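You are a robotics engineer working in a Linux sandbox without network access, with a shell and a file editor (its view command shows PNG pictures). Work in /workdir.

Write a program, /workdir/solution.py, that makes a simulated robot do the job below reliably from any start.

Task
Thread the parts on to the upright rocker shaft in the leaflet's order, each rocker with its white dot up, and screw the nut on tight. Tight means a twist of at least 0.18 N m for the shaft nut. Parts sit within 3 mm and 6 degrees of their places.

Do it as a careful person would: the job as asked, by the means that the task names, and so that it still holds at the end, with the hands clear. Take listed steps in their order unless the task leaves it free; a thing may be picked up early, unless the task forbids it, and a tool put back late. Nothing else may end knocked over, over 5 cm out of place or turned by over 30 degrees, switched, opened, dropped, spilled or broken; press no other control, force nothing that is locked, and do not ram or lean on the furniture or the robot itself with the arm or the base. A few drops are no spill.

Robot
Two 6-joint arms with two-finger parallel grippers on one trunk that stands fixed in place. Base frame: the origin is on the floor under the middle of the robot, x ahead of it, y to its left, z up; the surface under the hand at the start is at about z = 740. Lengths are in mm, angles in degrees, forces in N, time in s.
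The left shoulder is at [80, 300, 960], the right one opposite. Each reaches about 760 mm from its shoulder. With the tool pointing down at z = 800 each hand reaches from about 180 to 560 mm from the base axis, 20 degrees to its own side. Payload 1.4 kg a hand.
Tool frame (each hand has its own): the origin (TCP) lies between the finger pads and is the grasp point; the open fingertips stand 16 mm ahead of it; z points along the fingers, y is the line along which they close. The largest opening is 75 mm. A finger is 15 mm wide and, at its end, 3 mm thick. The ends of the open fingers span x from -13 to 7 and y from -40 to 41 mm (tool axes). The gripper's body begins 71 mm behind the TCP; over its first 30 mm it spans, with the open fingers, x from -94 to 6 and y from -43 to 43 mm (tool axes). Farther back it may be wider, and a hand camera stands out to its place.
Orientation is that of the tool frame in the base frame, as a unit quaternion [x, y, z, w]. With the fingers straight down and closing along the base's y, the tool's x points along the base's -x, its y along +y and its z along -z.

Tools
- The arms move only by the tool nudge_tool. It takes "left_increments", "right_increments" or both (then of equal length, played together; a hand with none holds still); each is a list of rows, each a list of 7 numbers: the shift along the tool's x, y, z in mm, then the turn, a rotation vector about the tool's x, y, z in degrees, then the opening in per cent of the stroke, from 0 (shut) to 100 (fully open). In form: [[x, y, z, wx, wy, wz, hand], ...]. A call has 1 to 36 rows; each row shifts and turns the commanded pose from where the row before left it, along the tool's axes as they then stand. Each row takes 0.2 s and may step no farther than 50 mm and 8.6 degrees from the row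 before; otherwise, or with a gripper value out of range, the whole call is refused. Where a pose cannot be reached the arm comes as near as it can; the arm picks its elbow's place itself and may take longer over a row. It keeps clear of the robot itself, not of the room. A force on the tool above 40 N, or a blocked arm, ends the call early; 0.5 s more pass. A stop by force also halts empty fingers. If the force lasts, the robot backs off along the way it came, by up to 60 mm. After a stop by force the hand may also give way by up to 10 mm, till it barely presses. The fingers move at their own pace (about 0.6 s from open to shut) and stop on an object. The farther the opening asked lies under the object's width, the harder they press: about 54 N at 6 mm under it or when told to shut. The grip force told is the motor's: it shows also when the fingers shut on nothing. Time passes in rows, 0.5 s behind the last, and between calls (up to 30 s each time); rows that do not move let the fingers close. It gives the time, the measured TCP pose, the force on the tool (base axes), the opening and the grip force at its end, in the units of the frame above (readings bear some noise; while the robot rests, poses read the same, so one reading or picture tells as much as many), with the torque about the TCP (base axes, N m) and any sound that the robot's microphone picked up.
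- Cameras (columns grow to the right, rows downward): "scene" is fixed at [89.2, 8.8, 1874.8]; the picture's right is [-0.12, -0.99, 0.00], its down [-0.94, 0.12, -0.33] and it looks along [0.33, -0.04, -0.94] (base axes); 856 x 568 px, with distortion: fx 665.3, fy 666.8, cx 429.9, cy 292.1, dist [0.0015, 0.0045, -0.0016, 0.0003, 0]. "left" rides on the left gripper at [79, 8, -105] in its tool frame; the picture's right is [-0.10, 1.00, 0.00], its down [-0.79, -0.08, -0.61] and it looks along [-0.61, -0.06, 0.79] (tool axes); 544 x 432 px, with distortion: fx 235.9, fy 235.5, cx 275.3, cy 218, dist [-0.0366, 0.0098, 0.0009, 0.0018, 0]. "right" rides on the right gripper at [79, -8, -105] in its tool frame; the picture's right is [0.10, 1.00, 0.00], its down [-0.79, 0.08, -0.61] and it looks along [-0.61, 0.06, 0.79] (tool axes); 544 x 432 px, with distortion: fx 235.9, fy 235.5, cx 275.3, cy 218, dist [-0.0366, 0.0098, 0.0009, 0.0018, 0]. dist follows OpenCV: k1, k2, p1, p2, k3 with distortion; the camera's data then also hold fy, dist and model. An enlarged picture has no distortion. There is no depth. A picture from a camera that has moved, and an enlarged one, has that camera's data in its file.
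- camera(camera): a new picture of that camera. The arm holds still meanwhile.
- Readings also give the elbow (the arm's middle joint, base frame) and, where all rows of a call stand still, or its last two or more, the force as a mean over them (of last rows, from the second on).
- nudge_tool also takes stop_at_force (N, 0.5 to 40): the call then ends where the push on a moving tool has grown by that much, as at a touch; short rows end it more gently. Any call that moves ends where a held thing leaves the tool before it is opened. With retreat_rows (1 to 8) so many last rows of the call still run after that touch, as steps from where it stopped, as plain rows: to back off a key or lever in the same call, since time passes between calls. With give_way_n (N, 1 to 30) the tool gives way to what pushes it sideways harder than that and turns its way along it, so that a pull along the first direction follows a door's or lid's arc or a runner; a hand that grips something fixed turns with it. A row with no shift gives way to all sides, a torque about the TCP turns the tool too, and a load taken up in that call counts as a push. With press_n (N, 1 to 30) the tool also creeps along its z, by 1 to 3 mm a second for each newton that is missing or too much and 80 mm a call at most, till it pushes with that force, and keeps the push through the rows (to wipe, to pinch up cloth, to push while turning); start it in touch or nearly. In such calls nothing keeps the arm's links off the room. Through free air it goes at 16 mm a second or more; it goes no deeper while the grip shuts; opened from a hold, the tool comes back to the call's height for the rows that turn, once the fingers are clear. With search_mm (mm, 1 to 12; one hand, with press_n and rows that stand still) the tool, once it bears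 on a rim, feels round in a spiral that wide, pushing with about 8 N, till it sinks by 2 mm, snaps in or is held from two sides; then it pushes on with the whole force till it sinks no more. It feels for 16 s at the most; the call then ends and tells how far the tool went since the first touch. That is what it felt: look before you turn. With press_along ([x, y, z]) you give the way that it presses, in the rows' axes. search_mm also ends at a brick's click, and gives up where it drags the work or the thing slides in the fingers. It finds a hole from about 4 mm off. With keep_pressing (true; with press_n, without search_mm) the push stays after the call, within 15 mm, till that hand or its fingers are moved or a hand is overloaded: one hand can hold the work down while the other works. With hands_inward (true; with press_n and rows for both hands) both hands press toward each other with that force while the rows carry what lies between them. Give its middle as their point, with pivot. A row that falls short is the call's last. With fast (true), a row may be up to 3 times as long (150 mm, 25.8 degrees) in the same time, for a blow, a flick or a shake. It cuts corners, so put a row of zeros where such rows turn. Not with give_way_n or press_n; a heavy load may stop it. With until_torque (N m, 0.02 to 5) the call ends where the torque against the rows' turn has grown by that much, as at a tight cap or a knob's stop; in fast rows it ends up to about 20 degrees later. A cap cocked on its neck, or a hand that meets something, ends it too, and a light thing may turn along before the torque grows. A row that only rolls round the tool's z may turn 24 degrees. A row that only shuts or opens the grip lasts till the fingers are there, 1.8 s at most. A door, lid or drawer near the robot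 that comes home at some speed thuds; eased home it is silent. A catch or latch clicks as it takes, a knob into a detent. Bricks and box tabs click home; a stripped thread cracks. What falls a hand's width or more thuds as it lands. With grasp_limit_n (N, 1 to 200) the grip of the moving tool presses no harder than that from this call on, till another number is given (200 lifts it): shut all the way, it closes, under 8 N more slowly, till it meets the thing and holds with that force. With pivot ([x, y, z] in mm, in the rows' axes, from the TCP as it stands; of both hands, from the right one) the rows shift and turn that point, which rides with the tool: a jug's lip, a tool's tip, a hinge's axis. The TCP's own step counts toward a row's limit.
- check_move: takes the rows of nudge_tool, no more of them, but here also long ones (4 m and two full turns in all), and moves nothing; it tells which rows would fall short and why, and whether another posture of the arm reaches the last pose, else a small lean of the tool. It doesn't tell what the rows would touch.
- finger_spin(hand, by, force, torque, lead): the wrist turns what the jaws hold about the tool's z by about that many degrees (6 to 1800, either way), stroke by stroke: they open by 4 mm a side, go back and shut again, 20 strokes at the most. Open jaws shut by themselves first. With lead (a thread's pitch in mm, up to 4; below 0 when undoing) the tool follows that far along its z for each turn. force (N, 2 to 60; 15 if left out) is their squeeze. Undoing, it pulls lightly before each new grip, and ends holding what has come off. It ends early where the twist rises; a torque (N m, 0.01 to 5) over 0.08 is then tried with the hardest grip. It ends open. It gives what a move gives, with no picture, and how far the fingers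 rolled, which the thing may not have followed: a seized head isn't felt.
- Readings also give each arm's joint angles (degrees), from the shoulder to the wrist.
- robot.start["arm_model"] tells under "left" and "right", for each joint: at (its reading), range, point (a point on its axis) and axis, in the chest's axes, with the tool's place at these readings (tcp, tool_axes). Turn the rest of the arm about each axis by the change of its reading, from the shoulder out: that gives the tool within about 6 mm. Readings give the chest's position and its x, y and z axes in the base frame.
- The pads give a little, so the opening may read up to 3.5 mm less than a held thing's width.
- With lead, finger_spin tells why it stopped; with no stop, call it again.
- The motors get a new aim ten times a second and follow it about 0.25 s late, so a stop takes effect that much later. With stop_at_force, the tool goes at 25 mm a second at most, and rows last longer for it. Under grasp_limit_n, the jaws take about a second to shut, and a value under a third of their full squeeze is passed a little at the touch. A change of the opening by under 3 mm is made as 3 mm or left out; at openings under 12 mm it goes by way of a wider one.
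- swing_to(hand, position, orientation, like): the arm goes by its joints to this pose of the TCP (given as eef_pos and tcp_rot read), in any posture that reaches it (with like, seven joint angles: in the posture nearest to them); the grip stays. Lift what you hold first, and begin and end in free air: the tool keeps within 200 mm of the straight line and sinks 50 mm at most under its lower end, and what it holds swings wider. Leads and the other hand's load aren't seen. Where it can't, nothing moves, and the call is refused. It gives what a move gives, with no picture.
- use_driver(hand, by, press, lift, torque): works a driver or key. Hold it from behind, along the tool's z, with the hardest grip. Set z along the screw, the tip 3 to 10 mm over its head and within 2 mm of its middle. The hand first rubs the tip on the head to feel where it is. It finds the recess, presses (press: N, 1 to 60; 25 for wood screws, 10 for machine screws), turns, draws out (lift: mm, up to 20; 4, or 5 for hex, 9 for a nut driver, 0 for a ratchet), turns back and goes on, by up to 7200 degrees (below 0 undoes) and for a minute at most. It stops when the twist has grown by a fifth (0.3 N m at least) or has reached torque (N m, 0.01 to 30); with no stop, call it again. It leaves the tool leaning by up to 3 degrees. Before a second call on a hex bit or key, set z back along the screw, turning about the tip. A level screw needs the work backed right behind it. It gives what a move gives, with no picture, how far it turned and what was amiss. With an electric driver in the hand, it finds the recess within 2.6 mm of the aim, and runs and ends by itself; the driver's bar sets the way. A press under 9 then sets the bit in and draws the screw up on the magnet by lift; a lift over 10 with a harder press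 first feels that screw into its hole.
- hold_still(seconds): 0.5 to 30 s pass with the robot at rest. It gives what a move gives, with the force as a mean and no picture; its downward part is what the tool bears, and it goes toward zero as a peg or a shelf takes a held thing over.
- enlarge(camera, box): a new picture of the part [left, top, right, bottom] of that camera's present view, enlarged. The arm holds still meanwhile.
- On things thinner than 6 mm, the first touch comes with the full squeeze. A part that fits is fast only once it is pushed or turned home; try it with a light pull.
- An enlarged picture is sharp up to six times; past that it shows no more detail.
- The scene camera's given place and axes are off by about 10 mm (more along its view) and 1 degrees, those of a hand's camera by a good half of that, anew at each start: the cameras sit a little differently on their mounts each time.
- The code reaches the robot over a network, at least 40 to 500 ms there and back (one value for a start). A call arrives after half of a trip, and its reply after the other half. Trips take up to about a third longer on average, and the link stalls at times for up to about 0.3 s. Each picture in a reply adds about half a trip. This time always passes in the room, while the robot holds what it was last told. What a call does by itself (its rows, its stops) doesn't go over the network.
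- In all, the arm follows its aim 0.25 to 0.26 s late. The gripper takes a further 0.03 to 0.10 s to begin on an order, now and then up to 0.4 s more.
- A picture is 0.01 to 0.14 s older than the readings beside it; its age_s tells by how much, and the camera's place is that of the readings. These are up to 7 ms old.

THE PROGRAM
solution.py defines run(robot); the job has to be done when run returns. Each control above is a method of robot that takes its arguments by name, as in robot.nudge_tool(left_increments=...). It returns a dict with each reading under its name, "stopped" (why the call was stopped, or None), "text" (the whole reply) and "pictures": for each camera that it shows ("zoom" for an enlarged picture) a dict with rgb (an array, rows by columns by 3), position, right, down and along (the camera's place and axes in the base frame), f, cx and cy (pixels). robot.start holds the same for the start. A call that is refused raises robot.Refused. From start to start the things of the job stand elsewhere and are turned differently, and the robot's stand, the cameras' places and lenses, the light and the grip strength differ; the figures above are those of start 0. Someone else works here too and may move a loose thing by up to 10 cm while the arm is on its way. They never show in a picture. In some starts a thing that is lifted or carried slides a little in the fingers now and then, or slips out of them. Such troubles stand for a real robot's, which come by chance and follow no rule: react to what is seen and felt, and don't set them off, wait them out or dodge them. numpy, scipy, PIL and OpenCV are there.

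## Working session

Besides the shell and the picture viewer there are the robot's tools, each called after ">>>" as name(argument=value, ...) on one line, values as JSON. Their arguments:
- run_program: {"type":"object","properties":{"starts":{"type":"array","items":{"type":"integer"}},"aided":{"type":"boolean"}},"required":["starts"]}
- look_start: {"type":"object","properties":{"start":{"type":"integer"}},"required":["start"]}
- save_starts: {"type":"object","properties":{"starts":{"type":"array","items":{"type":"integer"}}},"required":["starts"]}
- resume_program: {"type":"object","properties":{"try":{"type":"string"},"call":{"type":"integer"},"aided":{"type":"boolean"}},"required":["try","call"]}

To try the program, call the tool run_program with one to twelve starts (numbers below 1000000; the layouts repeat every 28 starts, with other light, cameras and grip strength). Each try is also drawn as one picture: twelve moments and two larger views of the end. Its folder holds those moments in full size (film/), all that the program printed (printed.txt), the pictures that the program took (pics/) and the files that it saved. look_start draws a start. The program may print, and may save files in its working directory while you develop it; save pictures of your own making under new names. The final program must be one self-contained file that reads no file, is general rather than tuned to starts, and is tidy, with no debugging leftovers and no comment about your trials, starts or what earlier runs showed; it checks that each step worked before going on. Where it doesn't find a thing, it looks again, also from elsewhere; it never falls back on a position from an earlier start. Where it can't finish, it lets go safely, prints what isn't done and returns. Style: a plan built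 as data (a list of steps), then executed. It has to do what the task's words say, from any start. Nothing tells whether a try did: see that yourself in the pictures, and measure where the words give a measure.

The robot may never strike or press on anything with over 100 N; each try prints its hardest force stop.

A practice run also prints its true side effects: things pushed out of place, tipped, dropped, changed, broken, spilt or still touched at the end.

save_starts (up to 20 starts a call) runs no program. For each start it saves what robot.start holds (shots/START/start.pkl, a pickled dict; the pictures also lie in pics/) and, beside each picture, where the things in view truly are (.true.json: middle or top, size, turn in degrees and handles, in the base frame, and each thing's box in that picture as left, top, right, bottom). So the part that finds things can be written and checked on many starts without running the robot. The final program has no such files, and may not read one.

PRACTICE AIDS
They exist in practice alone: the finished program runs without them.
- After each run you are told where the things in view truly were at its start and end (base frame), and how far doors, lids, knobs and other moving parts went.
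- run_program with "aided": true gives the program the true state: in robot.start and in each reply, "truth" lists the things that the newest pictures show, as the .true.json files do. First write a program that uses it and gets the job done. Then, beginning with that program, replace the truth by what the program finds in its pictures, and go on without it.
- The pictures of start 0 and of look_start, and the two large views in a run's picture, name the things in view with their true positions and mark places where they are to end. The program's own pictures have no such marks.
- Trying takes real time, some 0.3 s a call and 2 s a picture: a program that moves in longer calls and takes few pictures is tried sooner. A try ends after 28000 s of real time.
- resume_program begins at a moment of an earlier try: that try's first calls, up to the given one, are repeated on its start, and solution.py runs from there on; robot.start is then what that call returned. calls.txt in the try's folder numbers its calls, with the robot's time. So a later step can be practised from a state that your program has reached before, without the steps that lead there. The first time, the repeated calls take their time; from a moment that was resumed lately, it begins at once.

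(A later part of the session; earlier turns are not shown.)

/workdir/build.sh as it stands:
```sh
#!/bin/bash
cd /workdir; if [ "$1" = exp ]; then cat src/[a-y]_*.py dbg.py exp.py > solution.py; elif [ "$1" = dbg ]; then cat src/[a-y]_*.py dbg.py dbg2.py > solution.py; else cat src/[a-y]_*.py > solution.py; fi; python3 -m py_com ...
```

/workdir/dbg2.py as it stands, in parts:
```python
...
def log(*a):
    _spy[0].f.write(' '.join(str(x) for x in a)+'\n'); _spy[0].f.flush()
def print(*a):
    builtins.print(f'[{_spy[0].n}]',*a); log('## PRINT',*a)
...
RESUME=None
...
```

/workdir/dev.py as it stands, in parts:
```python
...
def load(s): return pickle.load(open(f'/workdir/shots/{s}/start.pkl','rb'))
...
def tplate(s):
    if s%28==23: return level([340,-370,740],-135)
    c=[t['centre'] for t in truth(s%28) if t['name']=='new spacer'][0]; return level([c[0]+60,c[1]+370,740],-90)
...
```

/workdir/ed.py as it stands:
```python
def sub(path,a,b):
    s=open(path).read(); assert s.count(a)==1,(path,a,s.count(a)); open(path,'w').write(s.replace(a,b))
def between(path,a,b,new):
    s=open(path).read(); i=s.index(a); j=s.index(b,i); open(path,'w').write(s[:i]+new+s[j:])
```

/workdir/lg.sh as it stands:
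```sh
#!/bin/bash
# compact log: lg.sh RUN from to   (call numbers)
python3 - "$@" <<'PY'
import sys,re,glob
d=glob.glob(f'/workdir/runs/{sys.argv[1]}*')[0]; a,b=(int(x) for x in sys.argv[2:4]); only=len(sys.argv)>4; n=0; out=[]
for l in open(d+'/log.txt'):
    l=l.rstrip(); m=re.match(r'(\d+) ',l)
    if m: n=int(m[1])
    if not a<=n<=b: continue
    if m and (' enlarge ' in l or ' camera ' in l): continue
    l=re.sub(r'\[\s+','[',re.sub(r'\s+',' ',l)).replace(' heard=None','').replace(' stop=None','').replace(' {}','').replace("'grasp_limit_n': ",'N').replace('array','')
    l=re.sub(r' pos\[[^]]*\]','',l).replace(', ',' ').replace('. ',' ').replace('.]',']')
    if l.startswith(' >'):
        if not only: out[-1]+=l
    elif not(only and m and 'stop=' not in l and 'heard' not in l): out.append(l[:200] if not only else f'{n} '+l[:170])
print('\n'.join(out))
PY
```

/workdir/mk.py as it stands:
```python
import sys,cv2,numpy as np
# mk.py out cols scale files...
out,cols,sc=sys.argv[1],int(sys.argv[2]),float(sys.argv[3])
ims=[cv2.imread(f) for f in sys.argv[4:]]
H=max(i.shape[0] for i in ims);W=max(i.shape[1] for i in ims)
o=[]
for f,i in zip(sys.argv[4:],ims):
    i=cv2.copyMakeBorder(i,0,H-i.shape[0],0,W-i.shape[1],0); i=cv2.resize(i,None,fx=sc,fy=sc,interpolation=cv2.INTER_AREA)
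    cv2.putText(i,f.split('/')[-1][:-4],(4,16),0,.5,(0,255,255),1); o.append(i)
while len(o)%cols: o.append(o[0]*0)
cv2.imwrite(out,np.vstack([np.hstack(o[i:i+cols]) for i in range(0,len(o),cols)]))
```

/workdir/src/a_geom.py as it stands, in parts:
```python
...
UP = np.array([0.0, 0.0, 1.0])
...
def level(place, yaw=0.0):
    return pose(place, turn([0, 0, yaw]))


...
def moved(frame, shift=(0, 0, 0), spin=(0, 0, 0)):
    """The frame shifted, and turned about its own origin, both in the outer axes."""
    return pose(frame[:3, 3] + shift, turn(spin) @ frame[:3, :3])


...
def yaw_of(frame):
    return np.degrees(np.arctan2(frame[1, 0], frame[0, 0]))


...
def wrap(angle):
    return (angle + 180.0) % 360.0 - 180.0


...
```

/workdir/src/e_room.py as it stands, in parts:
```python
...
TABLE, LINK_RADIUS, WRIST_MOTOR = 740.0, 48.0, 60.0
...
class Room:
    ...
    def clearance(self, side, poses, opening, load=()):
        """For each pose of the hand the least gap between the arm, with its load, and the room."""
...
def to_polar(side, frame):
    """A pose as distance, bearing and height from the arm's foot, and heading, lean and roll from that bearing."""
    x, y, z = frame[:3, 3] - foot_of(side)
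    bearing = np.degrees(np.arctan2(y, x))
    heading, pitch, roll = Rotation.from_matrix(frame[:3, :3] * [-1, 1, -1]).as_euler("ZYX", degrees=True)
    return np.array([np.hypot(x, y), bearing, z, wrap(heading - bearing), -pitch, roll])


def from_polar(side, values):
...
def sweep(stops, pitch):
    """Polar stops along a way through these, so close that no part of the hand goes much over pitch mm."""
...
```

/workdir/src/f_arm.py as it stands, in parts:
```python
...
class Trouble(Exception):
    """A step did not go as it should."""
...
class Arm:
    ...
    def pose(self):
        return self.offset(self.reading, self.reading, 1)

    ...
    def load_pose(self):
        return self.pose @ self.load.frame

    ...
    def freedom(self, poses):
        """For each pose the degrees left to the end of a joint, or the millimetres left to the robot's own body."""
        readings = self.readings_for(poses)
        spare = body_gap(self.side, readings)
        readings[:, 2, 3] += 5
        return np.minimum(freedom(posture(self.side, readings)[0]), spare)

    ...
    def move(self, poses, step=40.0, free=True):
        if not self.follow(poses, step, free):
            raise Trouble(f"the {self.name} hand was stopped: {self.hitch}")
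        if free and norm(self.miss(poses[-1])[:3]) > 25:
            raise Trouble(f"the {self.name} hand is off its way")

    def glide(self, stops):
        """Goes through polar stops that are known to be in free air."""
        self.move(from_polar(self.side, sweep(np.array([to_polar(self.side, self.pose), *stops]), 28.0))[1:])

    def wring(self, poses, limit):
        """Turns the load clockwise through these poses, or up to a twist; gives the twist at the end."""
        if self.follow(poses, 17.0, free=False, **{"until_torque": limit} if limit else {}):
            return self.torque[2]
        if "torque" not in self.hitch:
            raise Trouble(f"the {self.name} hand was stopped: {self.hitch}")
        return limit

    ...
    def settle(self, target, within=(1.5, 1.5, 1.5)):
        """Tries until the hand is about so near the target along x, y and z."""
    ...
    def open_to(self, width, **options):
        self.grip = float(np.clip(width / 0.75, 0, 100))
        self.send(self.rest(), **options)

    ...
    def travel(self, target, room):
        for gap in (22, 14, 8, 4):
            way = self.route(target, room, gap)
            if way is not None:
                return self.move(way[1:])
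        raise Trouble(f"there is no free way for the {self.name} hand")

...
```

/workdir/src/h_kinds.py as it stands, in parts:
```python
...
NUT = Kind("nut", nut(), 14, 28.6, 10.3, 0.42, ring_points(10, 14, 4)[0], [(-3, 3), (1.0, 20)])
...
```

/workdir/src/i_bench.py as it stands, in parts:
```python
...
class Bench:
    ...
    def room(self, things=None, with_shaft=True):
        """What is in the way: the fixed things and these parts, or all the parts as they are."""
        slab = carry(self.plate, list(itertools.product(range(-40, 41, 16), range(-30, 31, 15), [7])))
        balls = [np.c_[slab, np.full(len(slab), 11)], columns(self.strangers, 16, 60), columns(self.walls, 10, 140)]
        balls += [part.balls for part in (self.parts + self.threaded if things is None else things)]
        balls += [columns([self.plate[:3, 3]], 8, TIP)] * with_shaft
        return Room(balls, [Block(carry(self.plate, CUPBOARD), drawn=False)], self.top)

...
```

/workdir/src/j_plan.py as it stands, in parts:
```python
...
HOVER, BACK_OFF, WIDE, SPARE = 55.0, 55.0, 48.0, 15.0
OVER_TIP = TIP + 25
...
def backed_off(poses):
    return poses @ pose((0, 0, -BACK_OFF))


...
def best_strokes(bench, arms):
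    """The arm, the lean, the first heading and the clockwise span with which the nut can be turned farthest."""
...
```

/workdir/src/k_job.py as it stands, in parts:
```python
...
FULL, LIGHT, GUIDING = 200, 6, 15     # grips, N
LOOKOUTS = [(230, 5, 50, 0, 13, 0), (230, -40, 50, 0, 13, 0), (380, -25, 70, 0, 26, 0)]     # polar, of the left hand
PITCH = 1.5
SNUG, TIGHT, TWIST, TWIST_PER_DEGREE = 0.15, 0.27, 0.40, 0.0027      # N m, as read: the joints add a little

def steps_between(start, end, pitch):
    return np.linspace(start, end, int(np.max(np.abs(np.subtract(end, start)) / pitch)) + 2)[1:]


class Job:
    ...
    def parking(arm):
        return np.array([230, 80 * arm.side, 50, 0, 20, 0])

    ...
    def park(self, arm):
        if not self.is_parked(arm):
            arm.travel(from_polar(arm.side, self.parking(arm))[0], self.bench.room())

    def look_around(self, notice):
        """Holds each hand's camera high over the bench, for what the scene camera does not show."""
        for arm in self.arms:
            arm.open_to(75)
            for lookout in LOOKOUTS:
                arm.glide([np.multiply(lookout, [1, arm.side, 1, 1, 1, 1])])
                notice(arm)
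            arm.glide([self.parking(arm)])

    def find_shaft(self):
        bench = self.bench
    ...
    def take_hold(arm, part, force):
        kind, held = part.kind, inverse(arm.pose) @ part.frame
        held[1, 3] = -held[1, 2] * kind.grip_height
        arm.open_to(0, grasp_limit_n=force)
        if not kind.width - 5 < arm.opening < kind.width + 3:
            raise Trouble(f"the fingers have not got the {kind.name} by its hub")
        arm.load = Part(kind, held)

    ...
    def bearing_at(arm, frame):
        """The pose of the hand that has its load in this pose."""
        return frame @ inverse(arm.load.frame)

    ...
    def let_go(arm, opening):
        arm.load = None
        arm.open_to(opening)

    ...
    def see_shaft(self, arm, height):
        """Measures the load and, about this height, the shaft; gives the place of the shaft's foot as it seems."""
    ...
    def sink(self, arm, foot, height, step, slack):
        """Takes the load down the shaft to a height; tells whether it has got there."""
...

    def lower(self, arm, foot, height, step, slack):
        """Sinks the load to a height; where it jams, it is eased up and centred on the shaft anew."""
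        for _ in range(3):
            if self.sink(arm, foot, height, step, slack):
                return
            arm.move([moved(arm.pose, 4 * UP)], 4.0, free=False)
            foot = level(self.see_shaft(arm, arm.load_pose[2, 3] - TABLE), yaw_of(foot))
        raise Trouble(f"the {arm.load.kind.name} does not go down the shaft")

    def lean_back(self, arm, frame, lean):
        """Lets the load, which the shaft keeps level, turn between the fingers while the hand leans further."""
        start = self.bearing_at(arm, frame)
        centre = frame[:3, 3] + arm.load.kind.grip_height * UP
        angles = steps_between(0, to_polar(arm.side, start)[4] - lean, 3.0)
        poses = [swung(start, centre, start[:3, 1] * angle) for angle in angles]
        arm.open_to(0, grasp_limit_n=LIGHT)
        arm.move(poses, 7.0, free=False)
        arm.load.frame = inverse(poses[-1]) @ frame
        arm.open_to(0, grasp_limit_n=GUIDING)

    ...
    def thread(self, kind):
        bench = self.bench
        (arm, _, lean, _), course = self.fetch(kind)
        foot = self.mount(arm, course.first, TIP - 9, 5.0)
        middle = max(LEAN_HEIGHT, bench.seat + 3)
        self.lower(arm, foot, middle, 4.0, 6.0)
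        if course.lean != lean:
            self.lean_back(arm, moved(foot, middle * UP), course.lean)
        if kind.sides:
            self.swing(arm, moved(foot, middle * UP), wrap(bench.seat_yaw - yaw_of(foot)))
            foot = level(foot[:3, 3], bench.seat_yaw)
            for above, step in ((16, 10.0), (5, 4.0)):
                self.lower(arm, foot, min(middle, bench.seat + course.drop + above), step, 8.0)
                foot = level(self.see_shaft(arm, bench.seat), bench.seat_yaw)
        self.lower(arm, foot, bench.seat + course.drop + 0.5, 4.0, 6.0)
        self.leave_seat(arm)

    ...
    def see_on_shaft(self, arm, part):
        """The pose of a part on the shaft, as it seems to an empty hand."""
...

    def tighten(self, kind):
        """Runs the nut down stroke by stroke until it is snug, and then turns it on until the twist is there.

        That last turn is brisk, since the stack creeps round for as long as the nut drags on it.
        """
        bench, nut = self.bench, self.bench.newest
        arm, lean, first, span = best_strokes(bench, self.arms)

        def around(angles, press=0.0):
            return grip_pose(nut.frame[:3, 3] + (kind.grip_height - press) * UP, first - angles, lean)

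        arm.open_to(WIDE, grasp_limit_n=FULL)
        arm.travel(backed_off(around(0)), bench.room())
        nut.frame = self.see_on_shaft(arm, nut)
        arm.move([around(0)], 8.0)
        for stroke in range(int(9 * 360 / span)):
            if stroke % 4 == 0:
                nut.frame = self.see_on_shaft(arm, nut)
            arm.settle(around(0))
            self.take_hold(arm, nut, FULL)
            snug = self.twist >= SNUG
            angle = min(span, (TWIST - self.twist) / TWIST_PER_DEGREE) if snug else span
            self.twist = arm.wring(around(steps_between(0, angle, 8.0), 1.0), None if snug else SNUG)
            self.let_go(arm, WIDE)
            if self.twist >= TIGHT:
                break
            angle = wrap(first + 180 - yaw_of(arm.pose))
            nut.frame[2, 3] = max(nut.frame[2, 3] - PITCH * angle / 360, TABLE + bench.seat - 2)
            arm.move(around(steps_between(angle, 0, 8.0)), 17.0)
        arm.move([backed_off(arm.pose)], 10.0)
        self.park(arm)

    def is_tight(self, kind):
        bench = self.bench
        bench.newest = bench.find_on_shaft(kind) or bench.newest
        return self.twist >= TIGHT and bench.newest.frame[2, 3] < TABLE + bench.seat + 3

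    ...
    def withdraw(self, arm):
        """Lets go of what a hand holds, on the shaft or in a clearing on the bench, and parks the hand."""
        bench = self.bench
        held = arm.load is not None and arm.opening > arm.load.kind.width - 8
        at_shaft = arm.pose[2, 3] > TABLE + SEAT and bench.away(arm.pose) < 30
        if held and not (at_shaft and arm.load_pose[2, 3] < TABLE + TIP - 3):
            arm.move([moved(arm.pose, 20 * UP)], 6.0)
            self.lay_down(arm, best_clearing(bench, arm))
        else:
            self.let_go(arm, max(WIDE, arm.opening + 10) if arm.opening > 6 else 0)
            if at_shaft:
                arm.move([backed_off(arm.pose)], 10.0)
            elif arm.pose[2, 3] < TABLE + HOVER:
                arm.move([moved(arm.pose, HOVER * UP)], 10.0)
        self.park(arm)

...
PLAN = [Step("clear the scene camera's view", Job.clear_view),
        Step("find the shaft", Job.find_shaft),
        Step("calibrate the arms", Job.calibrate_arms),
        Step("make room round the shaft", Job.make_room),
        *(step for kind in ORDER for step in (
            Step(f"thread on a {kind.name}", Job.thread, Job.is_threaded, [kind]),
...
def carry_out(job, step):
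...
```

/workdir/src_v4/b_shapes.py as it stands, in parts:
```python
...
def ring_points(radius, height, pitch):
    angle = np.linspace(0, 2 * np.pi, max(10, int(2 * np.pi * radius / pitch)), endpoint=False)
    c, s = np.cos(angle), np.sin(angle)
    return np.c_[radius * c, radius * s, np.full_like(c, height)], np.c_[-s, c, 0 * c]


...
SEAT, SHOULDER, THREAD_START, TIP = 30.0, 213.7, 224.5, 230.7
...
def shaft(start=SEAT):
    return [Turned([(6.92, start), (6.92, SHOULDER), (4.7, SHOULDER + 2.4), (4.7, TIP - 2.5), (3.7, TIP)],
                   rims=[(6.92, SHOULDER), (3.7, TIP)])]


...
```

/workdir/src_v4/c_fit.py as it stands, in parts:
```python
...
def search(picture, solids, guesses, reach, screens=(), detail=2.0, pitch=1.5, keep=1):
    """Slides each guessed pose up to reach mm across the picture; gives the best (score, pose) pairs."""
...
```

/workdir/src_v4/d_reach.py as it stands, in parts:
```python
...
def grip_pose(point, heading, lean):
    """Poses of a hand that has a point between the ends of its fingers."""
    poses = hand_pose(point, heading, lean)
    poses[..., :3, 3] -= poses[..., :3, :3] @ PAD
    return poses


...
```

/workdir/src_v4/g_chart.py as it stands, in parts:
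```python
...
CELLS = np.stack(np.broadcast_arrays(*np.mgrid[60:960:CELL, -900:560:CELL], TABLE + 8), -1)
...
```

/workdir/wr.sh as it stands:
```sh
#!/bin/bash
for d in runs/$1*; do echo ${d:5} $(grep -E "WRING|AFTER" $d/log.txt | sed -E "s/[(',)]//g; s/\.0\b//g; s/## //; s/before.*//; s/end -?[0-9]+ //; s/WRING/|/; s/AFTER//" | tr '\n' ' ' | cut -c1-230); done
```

```bash
cd /workdir && d=runs/037_start197; python3 mk.py view/a.png 3 1.0 $d/d044* $d/d045* $d/d046* $d/d048* $d/d049* $d/d051*; ./lg.sh 037_start203 244 266 | cut -c1-250;  ./lg.sh 030_start5 340 359 | cut -c1-250
```

```text
244 t462.3 left rows8 g0 o23.4 gf60.0 F[0.2 -2.3 -2.4] T[-0.05 -0.02 0.02] > pick miss [0.9 -2.7 4.8 -0.8 -0.4 -0.3] free 12
245 t467.6 left rows22 g0 o23.4 gf60.2 F[-7.3 7.1 -4.3] T[-0.05 0.01 0.0] > mount miss [-0.9 -2 3.7 -0.2 -0.4 -0.2] free 18
# fit d078 see_load q0.60 d [-0.2 0.9 -0.1 1.6 0.2 -0.8] yaw -69.0 z 992.1 tilt 2.0 true [(999.0 -68.0 1)]
# fit d079 see_shaft q0.92 d [-1.2 -0.1 0.5 0 0.1 -0 ]
247 t469.3 left rows3 g0 o23.4 gf60.1 F[-0.9 0.5 -1.8] T[0.07 -0.02 0.05] > aim_at_tip miss [-0.1 -2.5 4 -0.6 -0.6 -0 ] free 27
# fit d080 see_load q0.61 d [-0.2 0.8 -0.1 0.6 0 -0 ] yaw -69.3 z 976.8 tilt 1.5 true [(983.0 -68.0 1)]
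# fit d081 see_shaft q0.93 d [-0.4 -0.1 0.7 0 0.1 -0 ]
249 t470.9 left rows2 g0 o23.4 gf60.3 F[4.6 -2.6 1.2] T[0.08 -0.01 0.02] > aim_at_tip miss [0.4 -0.7 -0.8 -0.3 -0.2 0.1] free 30
250 t472.8 left rows7 g0 o23.4 gf60.0 F[5.1 -2.6 -0.1] T[0.08 0.02 0.03] > sink miss [0.2 -0.1 -0.9 -0.1 0.1 -0.1] free 30
251 t476.4 left rows15 g0 o23.4 gf60.3 F[1.9 4.8 10.9] T[0.29 0.12 0.0] > sink miss [-0.7 0.2 -33.7 3.1 0.2 0.5] free 34
252 t477.6 left rows3 g0 o23.4 gf59.8 F[-0.9 7.2 12.0] T[0.23 -0.02 0.02] > sink miss [-0.9 0.5 -40.6 3.4 0.5 0.5] free 42
253 t481.2 left rows15 g0 o23.4 gf60.3 F[-3.6 3.2 -1.2] T[-0.02 0.02 0.02] > lower miss [0.4 -0.1 -3.5 -0.2 0.2 0 ] free 40
# fit d082 see_load q0.70 d [-0 0.1 0.8 1.9 0.7 0.6] yaw -69.1 z 957.3 tilt 1.1 true [(965.0 -69.0 1)]
# fit d083 see_shaft q0.89 d [-0.2 0.3 -0.5 -0 0.1 0 ]
255 t485.1 left rows14 g0 o23.4 gf59.8 F[0.8 5.4 11.4] T[0.21 0.02 -0.03] > sink miss [-0.8 0.8 -34.8 3.2 0.7 0.5] free 39
256 t486.3 left rows3 g0 o23.4 gf60.0 F[-0.8 7.1 12.3] T[0.25 0.06 0.0] > sink miss [-0.7 1.3 -42.2 3.7 0.8 0.6] free 41
257 t490.1 left rows16 g0 o23.4 gf60.0 F[-3.0 2.3 -2.2] T[-0.01 0.04 -0.02] > lower miss [0.5 -0.8 -0.4 -0.2 0 -0.3] free 38
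# fit d084 see_load q0.71 d [-0 0.3 0.1 2.3 0.6 -0.3] yaw -69.9 z 954.3 tilt 1.1 true [(962.0 -70.0 1)]
# fit d085 see_shaft q0.89 d [-0.5 0.3 -0.5 0 0 -0 ]
259 t493.8 left rows13 g0 o23.4 gf60.1 F[-0.8 6.3 11.2] T[0.22 0.05 0.04] > sink miss [-1.1 0.9 -34.3 2.8 0.2 0.6] free 40
260 t494.9 left rows3 g0 o23.4 gf60.3 F[-2.1 8.7 11.9] T[0.21 0.0 0.02] > sink miss [-1 1.3 -41.5 3.5 0.2 0.8] free 40
261 t498.9 left rows17 g0 o23.4 gf59.8 F[-2.9 2.3 -2.0] T[-0.04 0.01 0.0] > lower miss [-0.1 0.1 -3.5 0 0.2 -0.2] free 37
# fit d086 see_load q0.53 d [-0.1 0.3 0.3 1.4 0.1 -2 ] yaw -71.8 z 957.0 tilt 1.9 true [(964.0 -70.0 1)]
# fit d087 see_shaft q0.90 d [-0.4 0.4 -0.3 0 0 0 ]
## PRINT thread on a red exhaust rocker: the red exhaust rocker does not go down the shaft
263 t500.4 left rows1 g64 o48.3 gf0.0 F[-3.5 1.8 -1.7] T[0.04 0.06 0.02]
264 t502.3 left rows7 g64 o48.3 gf0.1 F[4.2 -2.5 0.2] T[0.02 -0.05 0.06] > withdraw miss [-1.7 2.4 -6.3 0.8 0.8 0.2] free 34
265 t510.4 left rows36 g64 o48.3 gf0.0 F[0.7 -0.9 -0.6] T[0.08 -0.02 0.0]
266 t511.2 left rows1 g64 o48.3 gf0.1 F[0.1 0.2 0.8] T[0.06 -0.02 -0.04] > park miss [-0.4 1.9 7.5 0.6 0.3 -0.1] free 18
340 t807.1 left rows7 g0 o20.2 gf58.0 F[7.7 -1.4 -2.5] T[0.0 -0.02 -0.01] > pick miss [-1.7 0.1 -2.3 -0.2 0.4 -0.2] free 15
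341 t811.7 left rows17 g0 o20.2 gf58.0 F[6.7 -1.5 1.7] T[-0.01 0.09 -0.04] > mount miss [-0.3 -1.1 -1.3 0.1 0.3 0 ] free 20
# fit d105 see_load q0.64 d [-0.7 1 1.2 0.3 0.1 -0 ] yaw -42.9 z 998.3 tilt 0.3 true [(1007.0 65.0 1)]
# fit d106 see_shaft q0.91 d [-0.5 -0.7 0.3 -0 0 -0 ]
343 t814.3 left rows4 g0 o20.2 gf58.5 F[5.3 -1.1 0.9] T[0.0 0.06 -0.03] > aim_at_tip miss [0.6 -1.1 -1.1 -0.2 0.1 0.1] free 35
# fit d107 see_load q0.65 d [-0.4 0.6 0.2 -0 0.1 0 ] yaw -42.8 z 982.5 tilt 0.2 true [(991.0 65.0 0)]
# fit d108 see_shaft q0.87 d [-0.5 -0.5 0.2 -0 0 -0 ]
345 t817.2 left rows5 g0 o20.2 gf58.2 F[0.3 0.7 0.8] T[0.0 0.04 -0.02] > aim_at_tip miss [-0.4 -0.9 1 0.1 -0.1 -0.4] free 37
346 t819.4 left rows6 g0 o20.2 gf58.3 F[-0.6 -0.1 0.6] T[0.03 0.0 0.04] > sink miss [-0.1 0.1 3.6 -0.1 -0.3 -0.2] free 37
347 t823.6 left rows16 g0 o20.2 gf58.0 F[-2.1 4.0 12.1] T[0.13 0.18 -0.09] > sink miss [-1.2 0.8 -34.1 2.5 1.9 0.7] free 41
348 t825.2 left rows3 g0 o20.2 gf58.4 F[-3.3 5.8 13.2] T[0.07 0.22 -0.09] > sink miss [-1.2 0.9 -40.7 2.9 2.1 0.8] free 50
349 t829.4 left rows16 g0 o20.2 gf57.4 F[-5.6 2.1 -1.4] T[-0.02 -0.11 0.05] > lower miss [0 -0.6 -2.1 -0.5 0.2 -0.3] free 46
# fit d109 see_load q0.65 d [-1.2 1.8 0.7 4 3.4 0.8] yaw -42.5 z 955.7 tilt 1.9 true [(965.0 68.0 8)]
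# fit d110 see_shaft q0.92 d [-0.5 -0.2 -0.6 -0 0 0 ]
351 t834.1 left rows14 g0 o20.1 gf57.7 F[-3.4 4.6 10.3] T[0.02 0.07 0.01] > sink miss [-0.5 -0.5 -27.6 2.7 0.5 0.7] free 50
352 t835.8 left rows3 g0 o20.1 gf58.1 F[-5.1 7.6 11.1] T[-0.06 0.06 0.01] > sink miss [-0.6 -0.6 -34 3 1 0.8] free 50
353 t839.9 left rows15 g0 o20.1 gf58.2 F[-1.6 -0.2 -3.0] T[-0.04 0.12 0.01] > lower miss [0.9 -0.6 0.6 0.1 0.2 0.2] free 47
# fit d111 see_load q0.66 d [-0.4 0.6 0.7 0.5 0.6 -0.3] yaw -44.0 z 945.7 tilt 2.7 true [(954.0 70.0 7)]
# fit d112 see_shaft q0.86 d [-0.3 -0.4 -0 -0 0 0 ]
355 t844.1 left rows12 g0 o19.9 gf57.8 F[-3.4 3.8 9.1] T[-0.04 0.08 0.0] > sink miss [0.4 -1.4 -25.2 2 0.6 0.6] free 50
356 t845.7 left rows3 g0 o19.9 gf57.6 F[-4.5 6.7 10.6] T[-0.12 0.2 -0.07] > sink miss [0.5 -1.2 -32.1 2.2 0.9 0.7] free 50
357 t849.7 left rows15 g0 o19.9 gf58.3 F[-0.2 -0.8 -2.6] T[0.0 0.08 0.03] > lower miss [0.6 -0.5 1.2 -0 0.1 0.1] free 47
# fit d113 see_load q0.70 d [-0.1 0.2 -0.2 -0.2 -0.2 0.1] yaw -43.4 z 942.8 tilt 2.8 true [(951.0 71.0 5)]
# fit d114 see_shaft q0.80 d [-0.4 -0.4 0.2 -0 0 -0 ]
## PRINT thread on a spring: the spring does not go down the shaft
359 t852.0 left rows1 g64 o48.0 gf0.0 F[-0.5 -0.1 -2.6] T[-0.02 -0.01 -0.03]
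```

View /workdir/view/a.png

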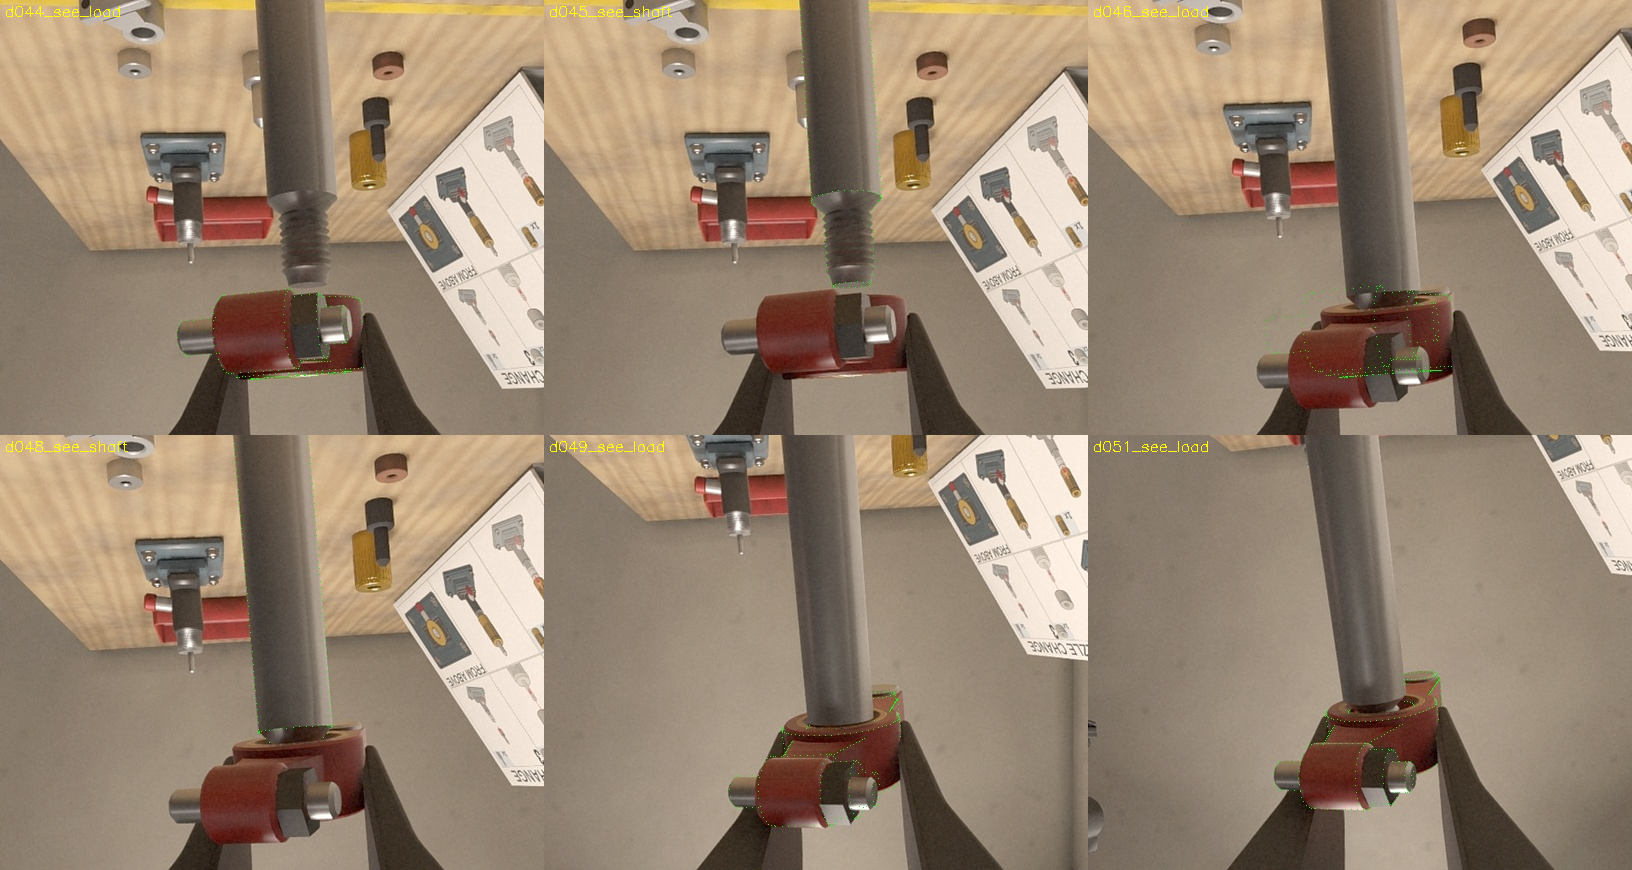

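```bash
cd /workdir && cat > t71.py <<'E'
from dev import *
import re
R=[]
for d in sorted(glob.glob('runs/03[4-7]*')):
    try: rec={r[0]:r for r in pickle.load(open(d+'/rec.pkl','rb'))[1]}
    except Exception: continue
    n=0; kind=None; sinks=[]; fits=[]
    for l in open(d+'/log.txt'):
        m=re.match(r'(\d+) t',l)
        if m: n=int(m[1])
        if l.startswith('## choice take'): kind=l.split()[3]; sinks=[]; fits=[]; slant=float(re.search(r'(left|right) \((-?\d+)',l)[2])
        m=re.match(r'# fit d\d+ (see_load|see_shaft) q\S+ d \[([^]]*)\]',l)
        if m: fits.append((m[1],np.array(m[2].split(),float)))
        m=re.match(r'\s+> sink miss \[([^]]*)\]',l)
        if m:
            _,h,kw,o=rec[n]; P=pose(o[h+'_eef_pos'],Rotation.from_quat(o[h+'_tcp_rot']).as_matrix()); hd=np.radians(yaw_of(P)+180); ah=np.array([np.cos(hd),np.sin(hd)]); lf=np.array([-ah[1],ah[0]])
            miss=np.array(m[1].split(),float); F=np.array(o[h+'_contact_force'])
            sinks.append((miss[:2]@ah,miss[:2]@lf,miss[2],F[:2]@ah,F[:2]@lf,F[2]))
            if len(sinks)==2 and kind not in('nut',) and len(fits)>=4:
                R.append((kind+('' if kind not in('red','blue') else 'N' if abs(slant)>90 else 'T'),h,[f[1][:2]@ah for f in fits[:4]],sinks[0],sinks[1],d))
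for k in sorted({r[0] for r in R}):
    for h in('left','right'):
        S=[r for r in R if r[0]==k and r[1]==h]
        if S: print(k,h,len(S),'fits ahead',np.mean([r[2] for r in S],0),'tip',np.mean([r[3] for r in S],0)[[0,3]],'mid',np.median([r[4] for r in S],0),'sd',np.std([r[4] for r in S],0)[[0,1,3,4]])
E
python3 t71.py
```

```text
blueN right 29 fits ahead [ 0.08  0.08 -0.08  0.17] tip [0.3  2.87] mid [-0.37 -0.41  0.4  -0.15 -0.12  0.7 ] sd [0.62 0.64 1.57 1.08]
blueT left 42 fits ahead [ 0.02  0.26 -0.06  0.34] tip [0.35 2.94] mid [-0.41  0.16  0.3  -0.09  0.2   0.65] sd [0.64 0.67 1.44 0.51]
collar left 8 fits ahead [0.37 0.21 0.09 0.18] tip [0.33 2.28] mid [-0.19 -0.23 -0.95  0.75  0.01  0.9 ] sd [0.25 0.41 0.94 1.12]
collar right 15 fits ahead [0.4  0.32 0.19 0.24] tip [-0.02  3.23] mid [-0.41 -0.31 -1.2   2.63  2.38  1.6 ] sd [0.55 0.48 1.83 1.41]
pedestal left 35 fits ahead [-0.09  0.03 -0.09  0.32] tip [0.26 3.15] mid [-0.19  0.49  0.   -0.03 -0.08  0.9 ] sd [0.5  0.55 0.98 0.82]
pedestal right 36 fits ahead [-0.2   0.05 -0.15  0.25] tip [0.35 3.45] mid [-0.02 -0.31  0.55  0.05  0.11  0.7 ] sd [0.53 0.57 1.39 1.06]
redN right 39 fits ahead [ 0.17  0.05 -0.07  0.16] tip [0.35 3.18] mid [-0.1  -0.16  0.    0.21 -0.3   0.6 ] sd [0.61 0.66 1.64 0.81]
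redT left 32 fits ahead [ 0.12 -0.07 -0.08  0.07] tip [0.25 2.31] mid [-0.55  0.18 -0.15  0.19  0.26  1.  ] sd [0.49 0.64 2.7  1.35]
spring left 23 fits ahead [ 0.18 -0.03 -0.16  0.  ] tip [-0.06  3.07] mid [-0.59  0.28 -0.5  -0.27  0.23  1.3 ] sd [0.47 0.59 1.69 0.93]
spring right 25 fits ahead [ 0.11 -0.09 -0.09 -0.03] tip [-0.04  2.9 ] mid [-0.18 -0.33 -0.6  -0.25 -0.    1.2 ] sd [0.51 0.56 1.17 0.65]
```

```bash
cd /workdir && rm -rf src_v5 && cp -r src src_v5 && cat ed.py resume.sh && sed -n 1,40p t24.py | cut -c1-200 && cat > t72.py <<'E'
from dev import *
import types
d=load(0); d.setdefault('stopped',None); job=Job(types.SimpleNamespace(start=d)); b=job.bench
def test(stops):
    worst={}
    for s in range(28):
        b.plate=tplate(s); b.top=np.zeros(CELLS.shape[:2]); room=b.room([])
        for arm in job.arms:
            P=from_polar(arm.side,sweep(np.array([job.parking(arm)]+[np.multiply(l,[1,arm.side,1,1,1,1]) for l in stops]+[job.parking(arm)]),10.0))
            c=room.clearance(arm.side,P,75); k=c.argmin()
            worst.setdefault(arm.name,[]).append((round(c[k]),s,to_polar(arm.side,P[k])[:2].round().tolist(),round(arm.freedom(P).min())))
    for k,v in worst.items(): print(k,sorted(v)[:5])
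test(LOOKOUTS); test(LOOKOUTS+[LOOKOUTS[1]]); test([(230,5,50,0,13,0),(230,-40,50,0,13,0),(360,-35,70,0,26,0),(230,-40,50,0,13,0)])
print(sorted(tuple(tplate(s)[:2,3].round().tolist()) for s in range(28)))
E
python3 t72.py
```

```text
def sub(path,a,b):
    s=open(path).read(); assert s.count(a)==1,(path,a,s.count(a)); open(path,'w').write(s.replace(a,b))
def between(path,a,b,new):
    s=open(path).read(); i=s.index(a); j=s.index(b,i); open(path,'w').write(s[:i]+new+s[j:])
#!/bin/bash
# resume.sh RUN STEP [expfile] : debug build that goes on from that step
cd /workdir; ./build.sh dbg; f=$(ls runs/$1*/state_$(printf %02d $2)_*.z | head -1); n=$(echo $f | sed 's/.*_\([0-9]*\)\.z/\1/')
echo "RESUME=($2,$n,'$(base64 -w0 $f)')" >> solution.py; [ -n "$3" ] && cat $3 >> solution.py; echo "resume $(dirname $f | xargs basename) call $n"
# offline planning over all layouts, from the truth
from dev import *
class FakeRobot:
    def __init__(s,d): s.start=d
NAME={'exhaust rocker':EXHAUST,'inlet rocker':INLET,'shaft pedestal':PEDESTAL,'end collar':COLLAR,'shaft nut':NUT,'spacer spring':SPRING}
def setup(s):
    d=load(s); d.setdefault('stopped',None); r=FakeRobot(d); arms=[Arm(r,n) for n in SIDES]; b=Bench(r); b.plate=tplate(s) if s!=23 else level([385.5,-329,740],-135)
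    T={}
    for c in ('scene','left','right'):
        for t in truth(s,c):
            if t['name'] in NAME: T[tuple(t['centre'])]=t
    b.parts=[Part(NAME[t['name']],tpose(t)) for t in T.values()]
    b.top=Chart(Picture(d['pictures']['scene'])).top
    return arms,b
def clearings(b):
    g=carry(b.plate@level([0,0,0],90),list(itertools.product(range(-150,130,6),range(-290,226,6),[0]))); B=np.vstack([p.balls for p in b.parts])
    w=(norm(g[:,None,:2]-B[:,:2])-B[:,3]).min(1); d=norm(g-b.plate[:3,3]); ok=(w>46)&(d>120)&(d<290)
    return list(thinned(g[ok][np.argsort(-w[ok])],55))
if __name__=='__main__':
  for s in map(int,sys.argv[1:]):
    arms,b=setup(s); out=[]; t0=time.time()
    for _ in range(6):
        b.clearings=clearings(b); c=eviction(b,arms)
        if not c: break
        out.append(f'<{c.how[0]} {c.part.kind.name[:3]} {b.away(c.part.frame):.0f} {c.merit:.1f}>'); c.part.frame=c.goal
    for k in ORDER+[NUT]:
        for _ in range(5):
            ps=[p for p in b.parts if p.kind is k]
            if not ps: out.append('?'); break
            b.clearings=clearings(b)
            try: m,how,part,h,c=choose(b,arms,ps,[])
            except Trouble as e: out.append('XXX'+k.name[:3]+str([p.frame[:2,3] for p in ps])); b.parts.remove(ps[0]); break
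            if isinstance(c,Course):
                e=bench_ease([h],part.frame,k.grip_height,WIDE,b.room_without(part))[0]
                out.append(f"{h.arm.name[0]}{h.lean}/{min(c.merit,e):.0f}"+(f'd{c.drop}' if c.drop else '')+('' if len(b.stack)<9 or c.lean==h.lean else 'R')); b.parts.remove(part); break
            out.append(f'[{h.arm.name[0]}{h.lean}'+('S' if how=='slide' else '')+f'/{m:.1f}'+']'); part.frame=c
        b.stack.append(Part(k,b.on_shaft(b.seat)))
    print(s,*out,round(time.time()-t0))
left [(-37, 9, [351.0, -5.0], 10), (-37, 11, [351.0, -5.0], 10), (-37, 25, [351.0, -5.0], 10), (-29, 12, [340.0, 3.0], 10), (-4, 2, [324.0, 14.0], 10)]
right [(31, 23, [303.0, -29.0], 10), (41, 9, [380.0, 25.0], 10), (41, 11, [380.0, 25.0], 10), (41, 25, [380.0, 25.0], 10), (61, 7, [380.0, 25.0], 10)]
left [(35, 3, [380.0, -25.0], 10), (43, 9, [230.0, 0.0], 10), (43, 11, [230.0, 0.0], 10), (43, 12, [230.0, 0.0], 10), (43, 25, [230.0, 0.0], 10)]
right [(41, 9, [380.0, 25.0], 10), (41, 11, [380.0, 25.0], 10), (41, 23, [230.0, 2.0], 10), (41, 25, [380.0, 25.0], 10), (61, 7, [380.0, 25.0], 10)]
left [(42, 3, [360.0, -35.0], 10), (43, 9, [230.0, 0.0], 10), (43, 11, [230.0, 0.0], 10), (43, 12, [230.0, 0.0], 10), (43, 25, [230.0, 0.0], 10)]
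right [(41, 23, [230.0, 2.0], 10), (49, 9, [360.0, 35.0], 10), (49, 11, [360.0, 35.0], 10), (49, 25, [360.0, 35.0], 10), (62, 12, [360.0, 35.0], 10)]
[(340.0, -370.0), (405.0, -110.0), (405.0, -110.0), (405.0, -110.0), (405.0, -60.0), (405.0, 40.0), (405.0, 40.0), (405.0, 40.0), (405.0, 40.0), (405.0, 40.0), (405.0, 40.0), (405.0, 40.0), (405.0, 40.0), (405.0, 40.0), (405.0, 40.0), (405.0, 90.0), (405.0, 90.0), (405.0, 90.0), (405.0, 90.0), (405.0, 90.0), (405.0, 140.0), (455.0, -110.0), (455.0, -110.0), (455.0, -110.0), (455.0, -60.0), (455.0, -10.0), (505.0, -110.0), (555.0, 40.0)]
```

```bash
cd /workdir && cat > p1.py <<'E'
from ed import *
K='src/k_job.py'
sub(K,"(380, -25, 70, 0, 26, 0)]     # polar, of the left hand","(360, -35, 70, 0, 26, 0)]     # polar, of the left hand")
sub(K,'''            arm.open_to(75)
            for lookout in LOOKOUTS:
                arm.glide([np.multiply(lookout, [1, arm.side, 1, 1, 1, 1])])
                notice(arm)
            arm.glide([self.parking(arm)])
''','''            arm.open_to(75)
            lookouts = np.multiply(LOOKOUTS, [1, arm.side, 1, 1, 1, 1])
            for lookout in lookouts:
                arm.glide([lookout])
                notice(arm)
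            arm.glide([lookouts[1], self.parking(arm)])
''')
between(K,"    def lower(self","    def lean_back",'''    def jiggle(self, arm, foot):
        """Works the load round in a small circle, under a light push, so that it finds the middle of the shaft."""
        under = self.bearing_at(arm, moved(foot, (arm.load_pose[2, 3] - TABLE - 8) * UP))
        arm.move([under] + [moved(under, aside) for aside in ring_points(6, 0, 3)[0]] + [under], 8.0, free=False)

    def lower(self, arm, foot, height, step, slack):
        """Sinks the load to a height; where it jams, it is jiggled, or eased up and centred on the shaft anew."""
        for _ in range(3):
            if self.sink(arm, foot, height, step, slack):
                return
            self.jiggle(arm, foot)
            if self.sink(arm, foot, height, step, slack):
                return
            arm.move([moved(arm.pose, 4 * UP)], 4.0, free=False)
            foot = level(self.see_shaft(arm, arm.load_pose[2, 3] - TABLE), yaw_of(foot))
        raise Trouble(f"the {arm.load.kind.name} does not go down the shaft")

''')
sub(K,'''        self.lower(arm, foot, middle, 4.0, 6.0)
''','''        for height in sorted({max(SHOULDER - 14, middle), middle}, reverse=True):
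            self.lower(arm, foot, height, 4.0, 6.0)
''')
sub(K,'''        if held and not (at_shaft and arm.load_pose[2, 3] < TABLE + TIP - 3):
            arm.move([moved(arm.pose, 20 * UP)], 6.0)
''','''        if held and (not at_shaft or arm.load_pose[2, 3] > TABLE + (TIP - 3 if arm.load.kind is NUT else SHOULDER - 20)):
            arm.move([moved(arm.pose, (TABLE + OVER_TIP - arm.load_pose[2, 3] if at_shaft else 20) * UP)], 6.0)
''')
sub(K,"SNUG, TIGHT, TWIST, TWIST_PER_DEGREE = 0.15, 0.27, 0.40, 0.0027      # N m, as read: the joints add a little",
"""SNUG, TIGHT, FIRM = 0.15, 0.25, 0.32      # N m, as read: the joints add a little
WRINGS = [(120, SNUG, 9 * 360), (96, FIRM, 96), (24, TIGHT, 96)]     # degrees a stroke, its stop, degrees in all""")
between(K,"    def tighten(self","    def is_tight",'''    def tighten(self, kind):
        """Runs the nut down stroke by stroke until it is snug, and then turns it on until the twist is there.

        The last strokes are few and brisk, since the stack creeps round for as long as the nut drags on it.
        """
        bench, nut = self.bench, self.bench.newest
        arm, lean, first, span = best_strokes(bench, self.arms)

        def around(angles, press=0.0):
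            return grip_pose(nut.frame[:3, 3] + (kind.grip_height - press) * UP, first - angles, lean)

        arm.open_to(WIDE, grasp_limit_n=FULL)
        arm.travel(backed_off(around(0)), bench.room())
        nut.frame = self.see_on_shaft(arm, nut)
        arm.move([around(0)], 8.0)
        strokes = [(min(angle, span), stop) for angle, stop, most in WRINGS for _ in range(int(most / min(angle, span)))]
        for number, (angle, stop) in enumerate(strokes):
            if self.twist >= min(stop, TIGHT):
                continue
            if number % 4 == 0:
                nut.frame = self.see_on_shaft(arm, nut)
            arm.settle(around(0))
            self.take_hold(arm, nut, FULL)
            self.twist = max(self.twist, arm.wring(around(steps_between(0, angle, 8.0), 1.0), stop))
            self.let_go(arm, WIDE)
            angle = wrap(first + 180 - yaw_of(arm.pose))
            nut.frame[2, 3] = max(nut.frame[2, 3] - PITCH * angle / 360, TABLE + bench.seat - 2)
            arm.move(around(steps_between(angle, 0, 8.0)), 17.0)
        arm.move([backed_off(arm.pose)], 10.0)
        self.park(arm)

''')
sub('src/f_arm.py','''free=False, **{"until_torque": limit} if limit else {}):''','''free=False, until_torque=limit):''')
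E
python3 p1.py && ./resume.sh 037_start207 29
```

```text
resume 037_start207 call 507
```

>>> resume_program(try="037_start207", call=507, aided=true)

```text
start 207: the program ran to its end; ended at 1432 s after 100 calls; force stops 0; side effects: none; picture: runs/038_start207/film.png
truly, at the start (base frame, mm): inlet rocker middle [471.0, 7.0, 747.0], turned 122.0 degrees; shaft pedestal middle [595.0, -136.0, 749.0], turned -170.0 degrees; exhaust rocker middle [304.0, -100.0, 747.0], turned 69.0 degrees; spacer spring middle [411.0, 111.0, 750.0], turned -108.0 degrees; inlet rocker middle [541.0, 58.0, 747.0], turned -92.0 degrees; shaft pedestal middle [264.0, -229.0, 749.0], turned -111.0 degrees; exhaust rocker middle [561.0, -278.0, 747.0], turned -176.0 degrees; spacer spring middle [388.0, -363.0, 750.0], turned 52.0 degrees; inlet rocker middle [574.0, -53.0, 747.0], turned 101.0 degrees; shaft pedestal middle [483.0, -140.0, 749.0], turned 24.0 degrees; exhaust rocker middle [477.0, -275.0, 747.0], turned 120.0 degrees; end collar middle [380.0, -204.0, 744.0], turned 37.0 degrees; shaft nut middle [471.0, -358.0, 747.0], turned 24.0 degrees; new nozzle middle [435.0, -480.0, 767.0], turned 90.0 degrees; new spacer middle [345.0, -480.0, 746.0], turned 90.0 degrees; rusty spacer middle [535.0, -480.0, 746.0], turned 90.0 degrees
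truly, at the end (base frame, mm): inlet rocker middle [406.0, -112.0, 843.0], turned -90.0 degrees; shaft pedestal middle [396.0, -110.0, 859.0], turned -91.0 degrees; exhaust rocker middle [406.0, -114.0, 941.0], turned -92.0 degrees; spacer spring middle [405.0, -110.0, 892.0], turned -167.0 degrees; inlet rocker middle [405.0, -112.0, 777.0], turned -88.0 degrees; shaft pedestal middle [396.0, -109.0, 925.0], turned -92.0 degrees; exhaust rocker middle [406.0, -114.0, 809.0], turned -91.0 degrees; spacer spring middle [405.0, -110.0, 826.0], turned 57.0 degrees; inlet rocker middle [406.0, -112.0, 909.0], turned -90.0 degrees; shaft pedestal middle [396.0, -110.0, 793.0], turned -89.0 degrees; exhaust rocker middle [406.0, -114.0, 875.0], turned -90.0 degrees; end collar middle [405.0, -110.0, 952.0], turned -45.0 degrees; shaft nut middle [405.0, -110.0, 963.0], turned 70.0 degrees; new spacer middle [345.0, -480.0, 746.0], turned 90.0 degrees; right spares cupboard door middle [479.0, 538.0, 920.0], turned to 0.0 degrees (shut 0.0, open 105.0); new nozzle middle [435.0, -480.0, 767.0], turned 90.0 degrees
truly, parts that move: right spares cupboard door turns from 0 (shut) to 105 (open) degrees: 0 at the start, 0 to 0 on the way, 0 at the end
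[607] cpu 1
```

```bash
cd /workdir && ./wr.sh 038; tail -32 runs/038_start207/log.txt | grep -v "^   >" | sed -E 's/pos\[[^]]*\]//; s/heard=None//; s/ \(the readings.*//' | cut -c1-200 | head -20; ./resume.sh 037_start197 8
```

```text
038_start207 | 16 0.15 0.15 gf 53.9 [exh -89 sha 108] | 13 0.32 0.32 gf 54.1 [exh -92 sha 70]
591 t1397.3 right rows1 g64 {}  o48.1 gf0.0 F[-2.2, -3.0, -1.1] T[0.02, 0.05, -0.01]  stop=None
592 t1401.4 right rows16 g64 {}  o48.1 gf0.2 F[-2.5, -0.4, -1.1] T[-0.04, -0.02, -0.05]  stop=None
593 t1402.7 right rows1 g0 {'grasp_limit_n': 200}  o26.0 gf54.1 F[-1.9, 0.5, 0.7] T[-0.06, -0.01, 0.01]  stop=None
594 t1407.8 right rows17 g0 {'until_torque': 0.15}  o26.0 gf53.9 F[0.1, 1.0, 0.0] T[0.08, -0.02, -0.02]  stop=stopped in row 9 (right hand): the torque grew by the amount asked; the commanded pose is 
## WRING 16 0.15 0.15 gf 53.9 before [('exh', -86.0), ('end', -39.0), ('sha', 166.0)]
595 t1409.0 right rows1 g64 {}  o48.1 gf0.1 F[0.3, 0.2, -0.1] T[0.0, -0.03, -0.03]  stop=None
596 enlarge {'camera': 'right', 'box': [112, 71, 425, 319]}
## AFTER [('exh', -89.0), ('end', -42.0), ('sha', 108.0)]
597 t1412.3 right rows9 g64 {}  o48.1 gf0.0 F[-2.4, 0.2, 0.5] T[-0.08, -0.02, -0.05]  stop=None
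598 t1413.6 right rows2 g64 {}  o48.1 gf0.1 F[6.6, 0.0, 1.1] T[-0.02, 0.06, 0.01]  stop=None
599 t1414.9 right rows1 g0 {'grasp_limit_n': 200}  o26.2 gf54.4 F[2.6, 0.7, 0.9] T[0.01, 0.07, 0.08]  stop=None
600 t1418.3 right rows14 g0 {'until_torque': 0.32}  o26.0 gf54.1 F[-1.9, 0.3, -0.3] T[0.16, 0.15, -0.03]  stop=stopped in row 6 (right hand): the torque grew by the amount asked; the commanded pose is
## WRING 13 0.32 0.32 gf 54.1 before [('exh', -89.0), ('end', -42.0), ('sha', 108.0)]
601 t1419.6 right rows1 g64 {}  o48.1 gf0.1 F[-1.5, -0.5, -0.5] T[0.02, 0.01, -0.05]  stop=None
602 enlarge {'camera': 'right', 'box': [110, 70, 423, 319]}
## AFTER [('exh', -92.0), ('end', -45.0), ('sha', 70.0)]
603 t1422.2 right rows6 g64 {}  o48.1 gf0.1 F[-6.4, 0.5, -2.1] T[-0.04, -0.04, -0.01]  stop=None
604 t1424.5 right rows7 g64 {}  o48.1 gf0.1 F[-3.1, 0.4, -0.2] T[-0.07, 0.03, -0.03]  stop=None
605 t1431.0 right rows28 g64 {}  o48.1 gf0.0 F[-0.5, 0.8, -1.5] T[-0.02, -0.02, 0.02]  stop=None
606 camera {'camera': 'scene'}
resume 037_start197 call 140
```

```bash
cd /workdir && sed -i 's/SNUG, TIGHT, FIRM = 0.15, 0.25, 0.32/SNUG, TIGHT, FIRM = 0.15, 0.25, 0.40/' src/k_job.py && cat > exp_one.py <<'E'

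def experiment(job):
    i=RESUME[0]
    for step in PLAN[i:i+2]:
        if not carry_out(job,step): print('Not done',step.name); break
E
./resume.sh 037_start197 8 exp_one.py
```

```text
resume 037_start197 call 140
```

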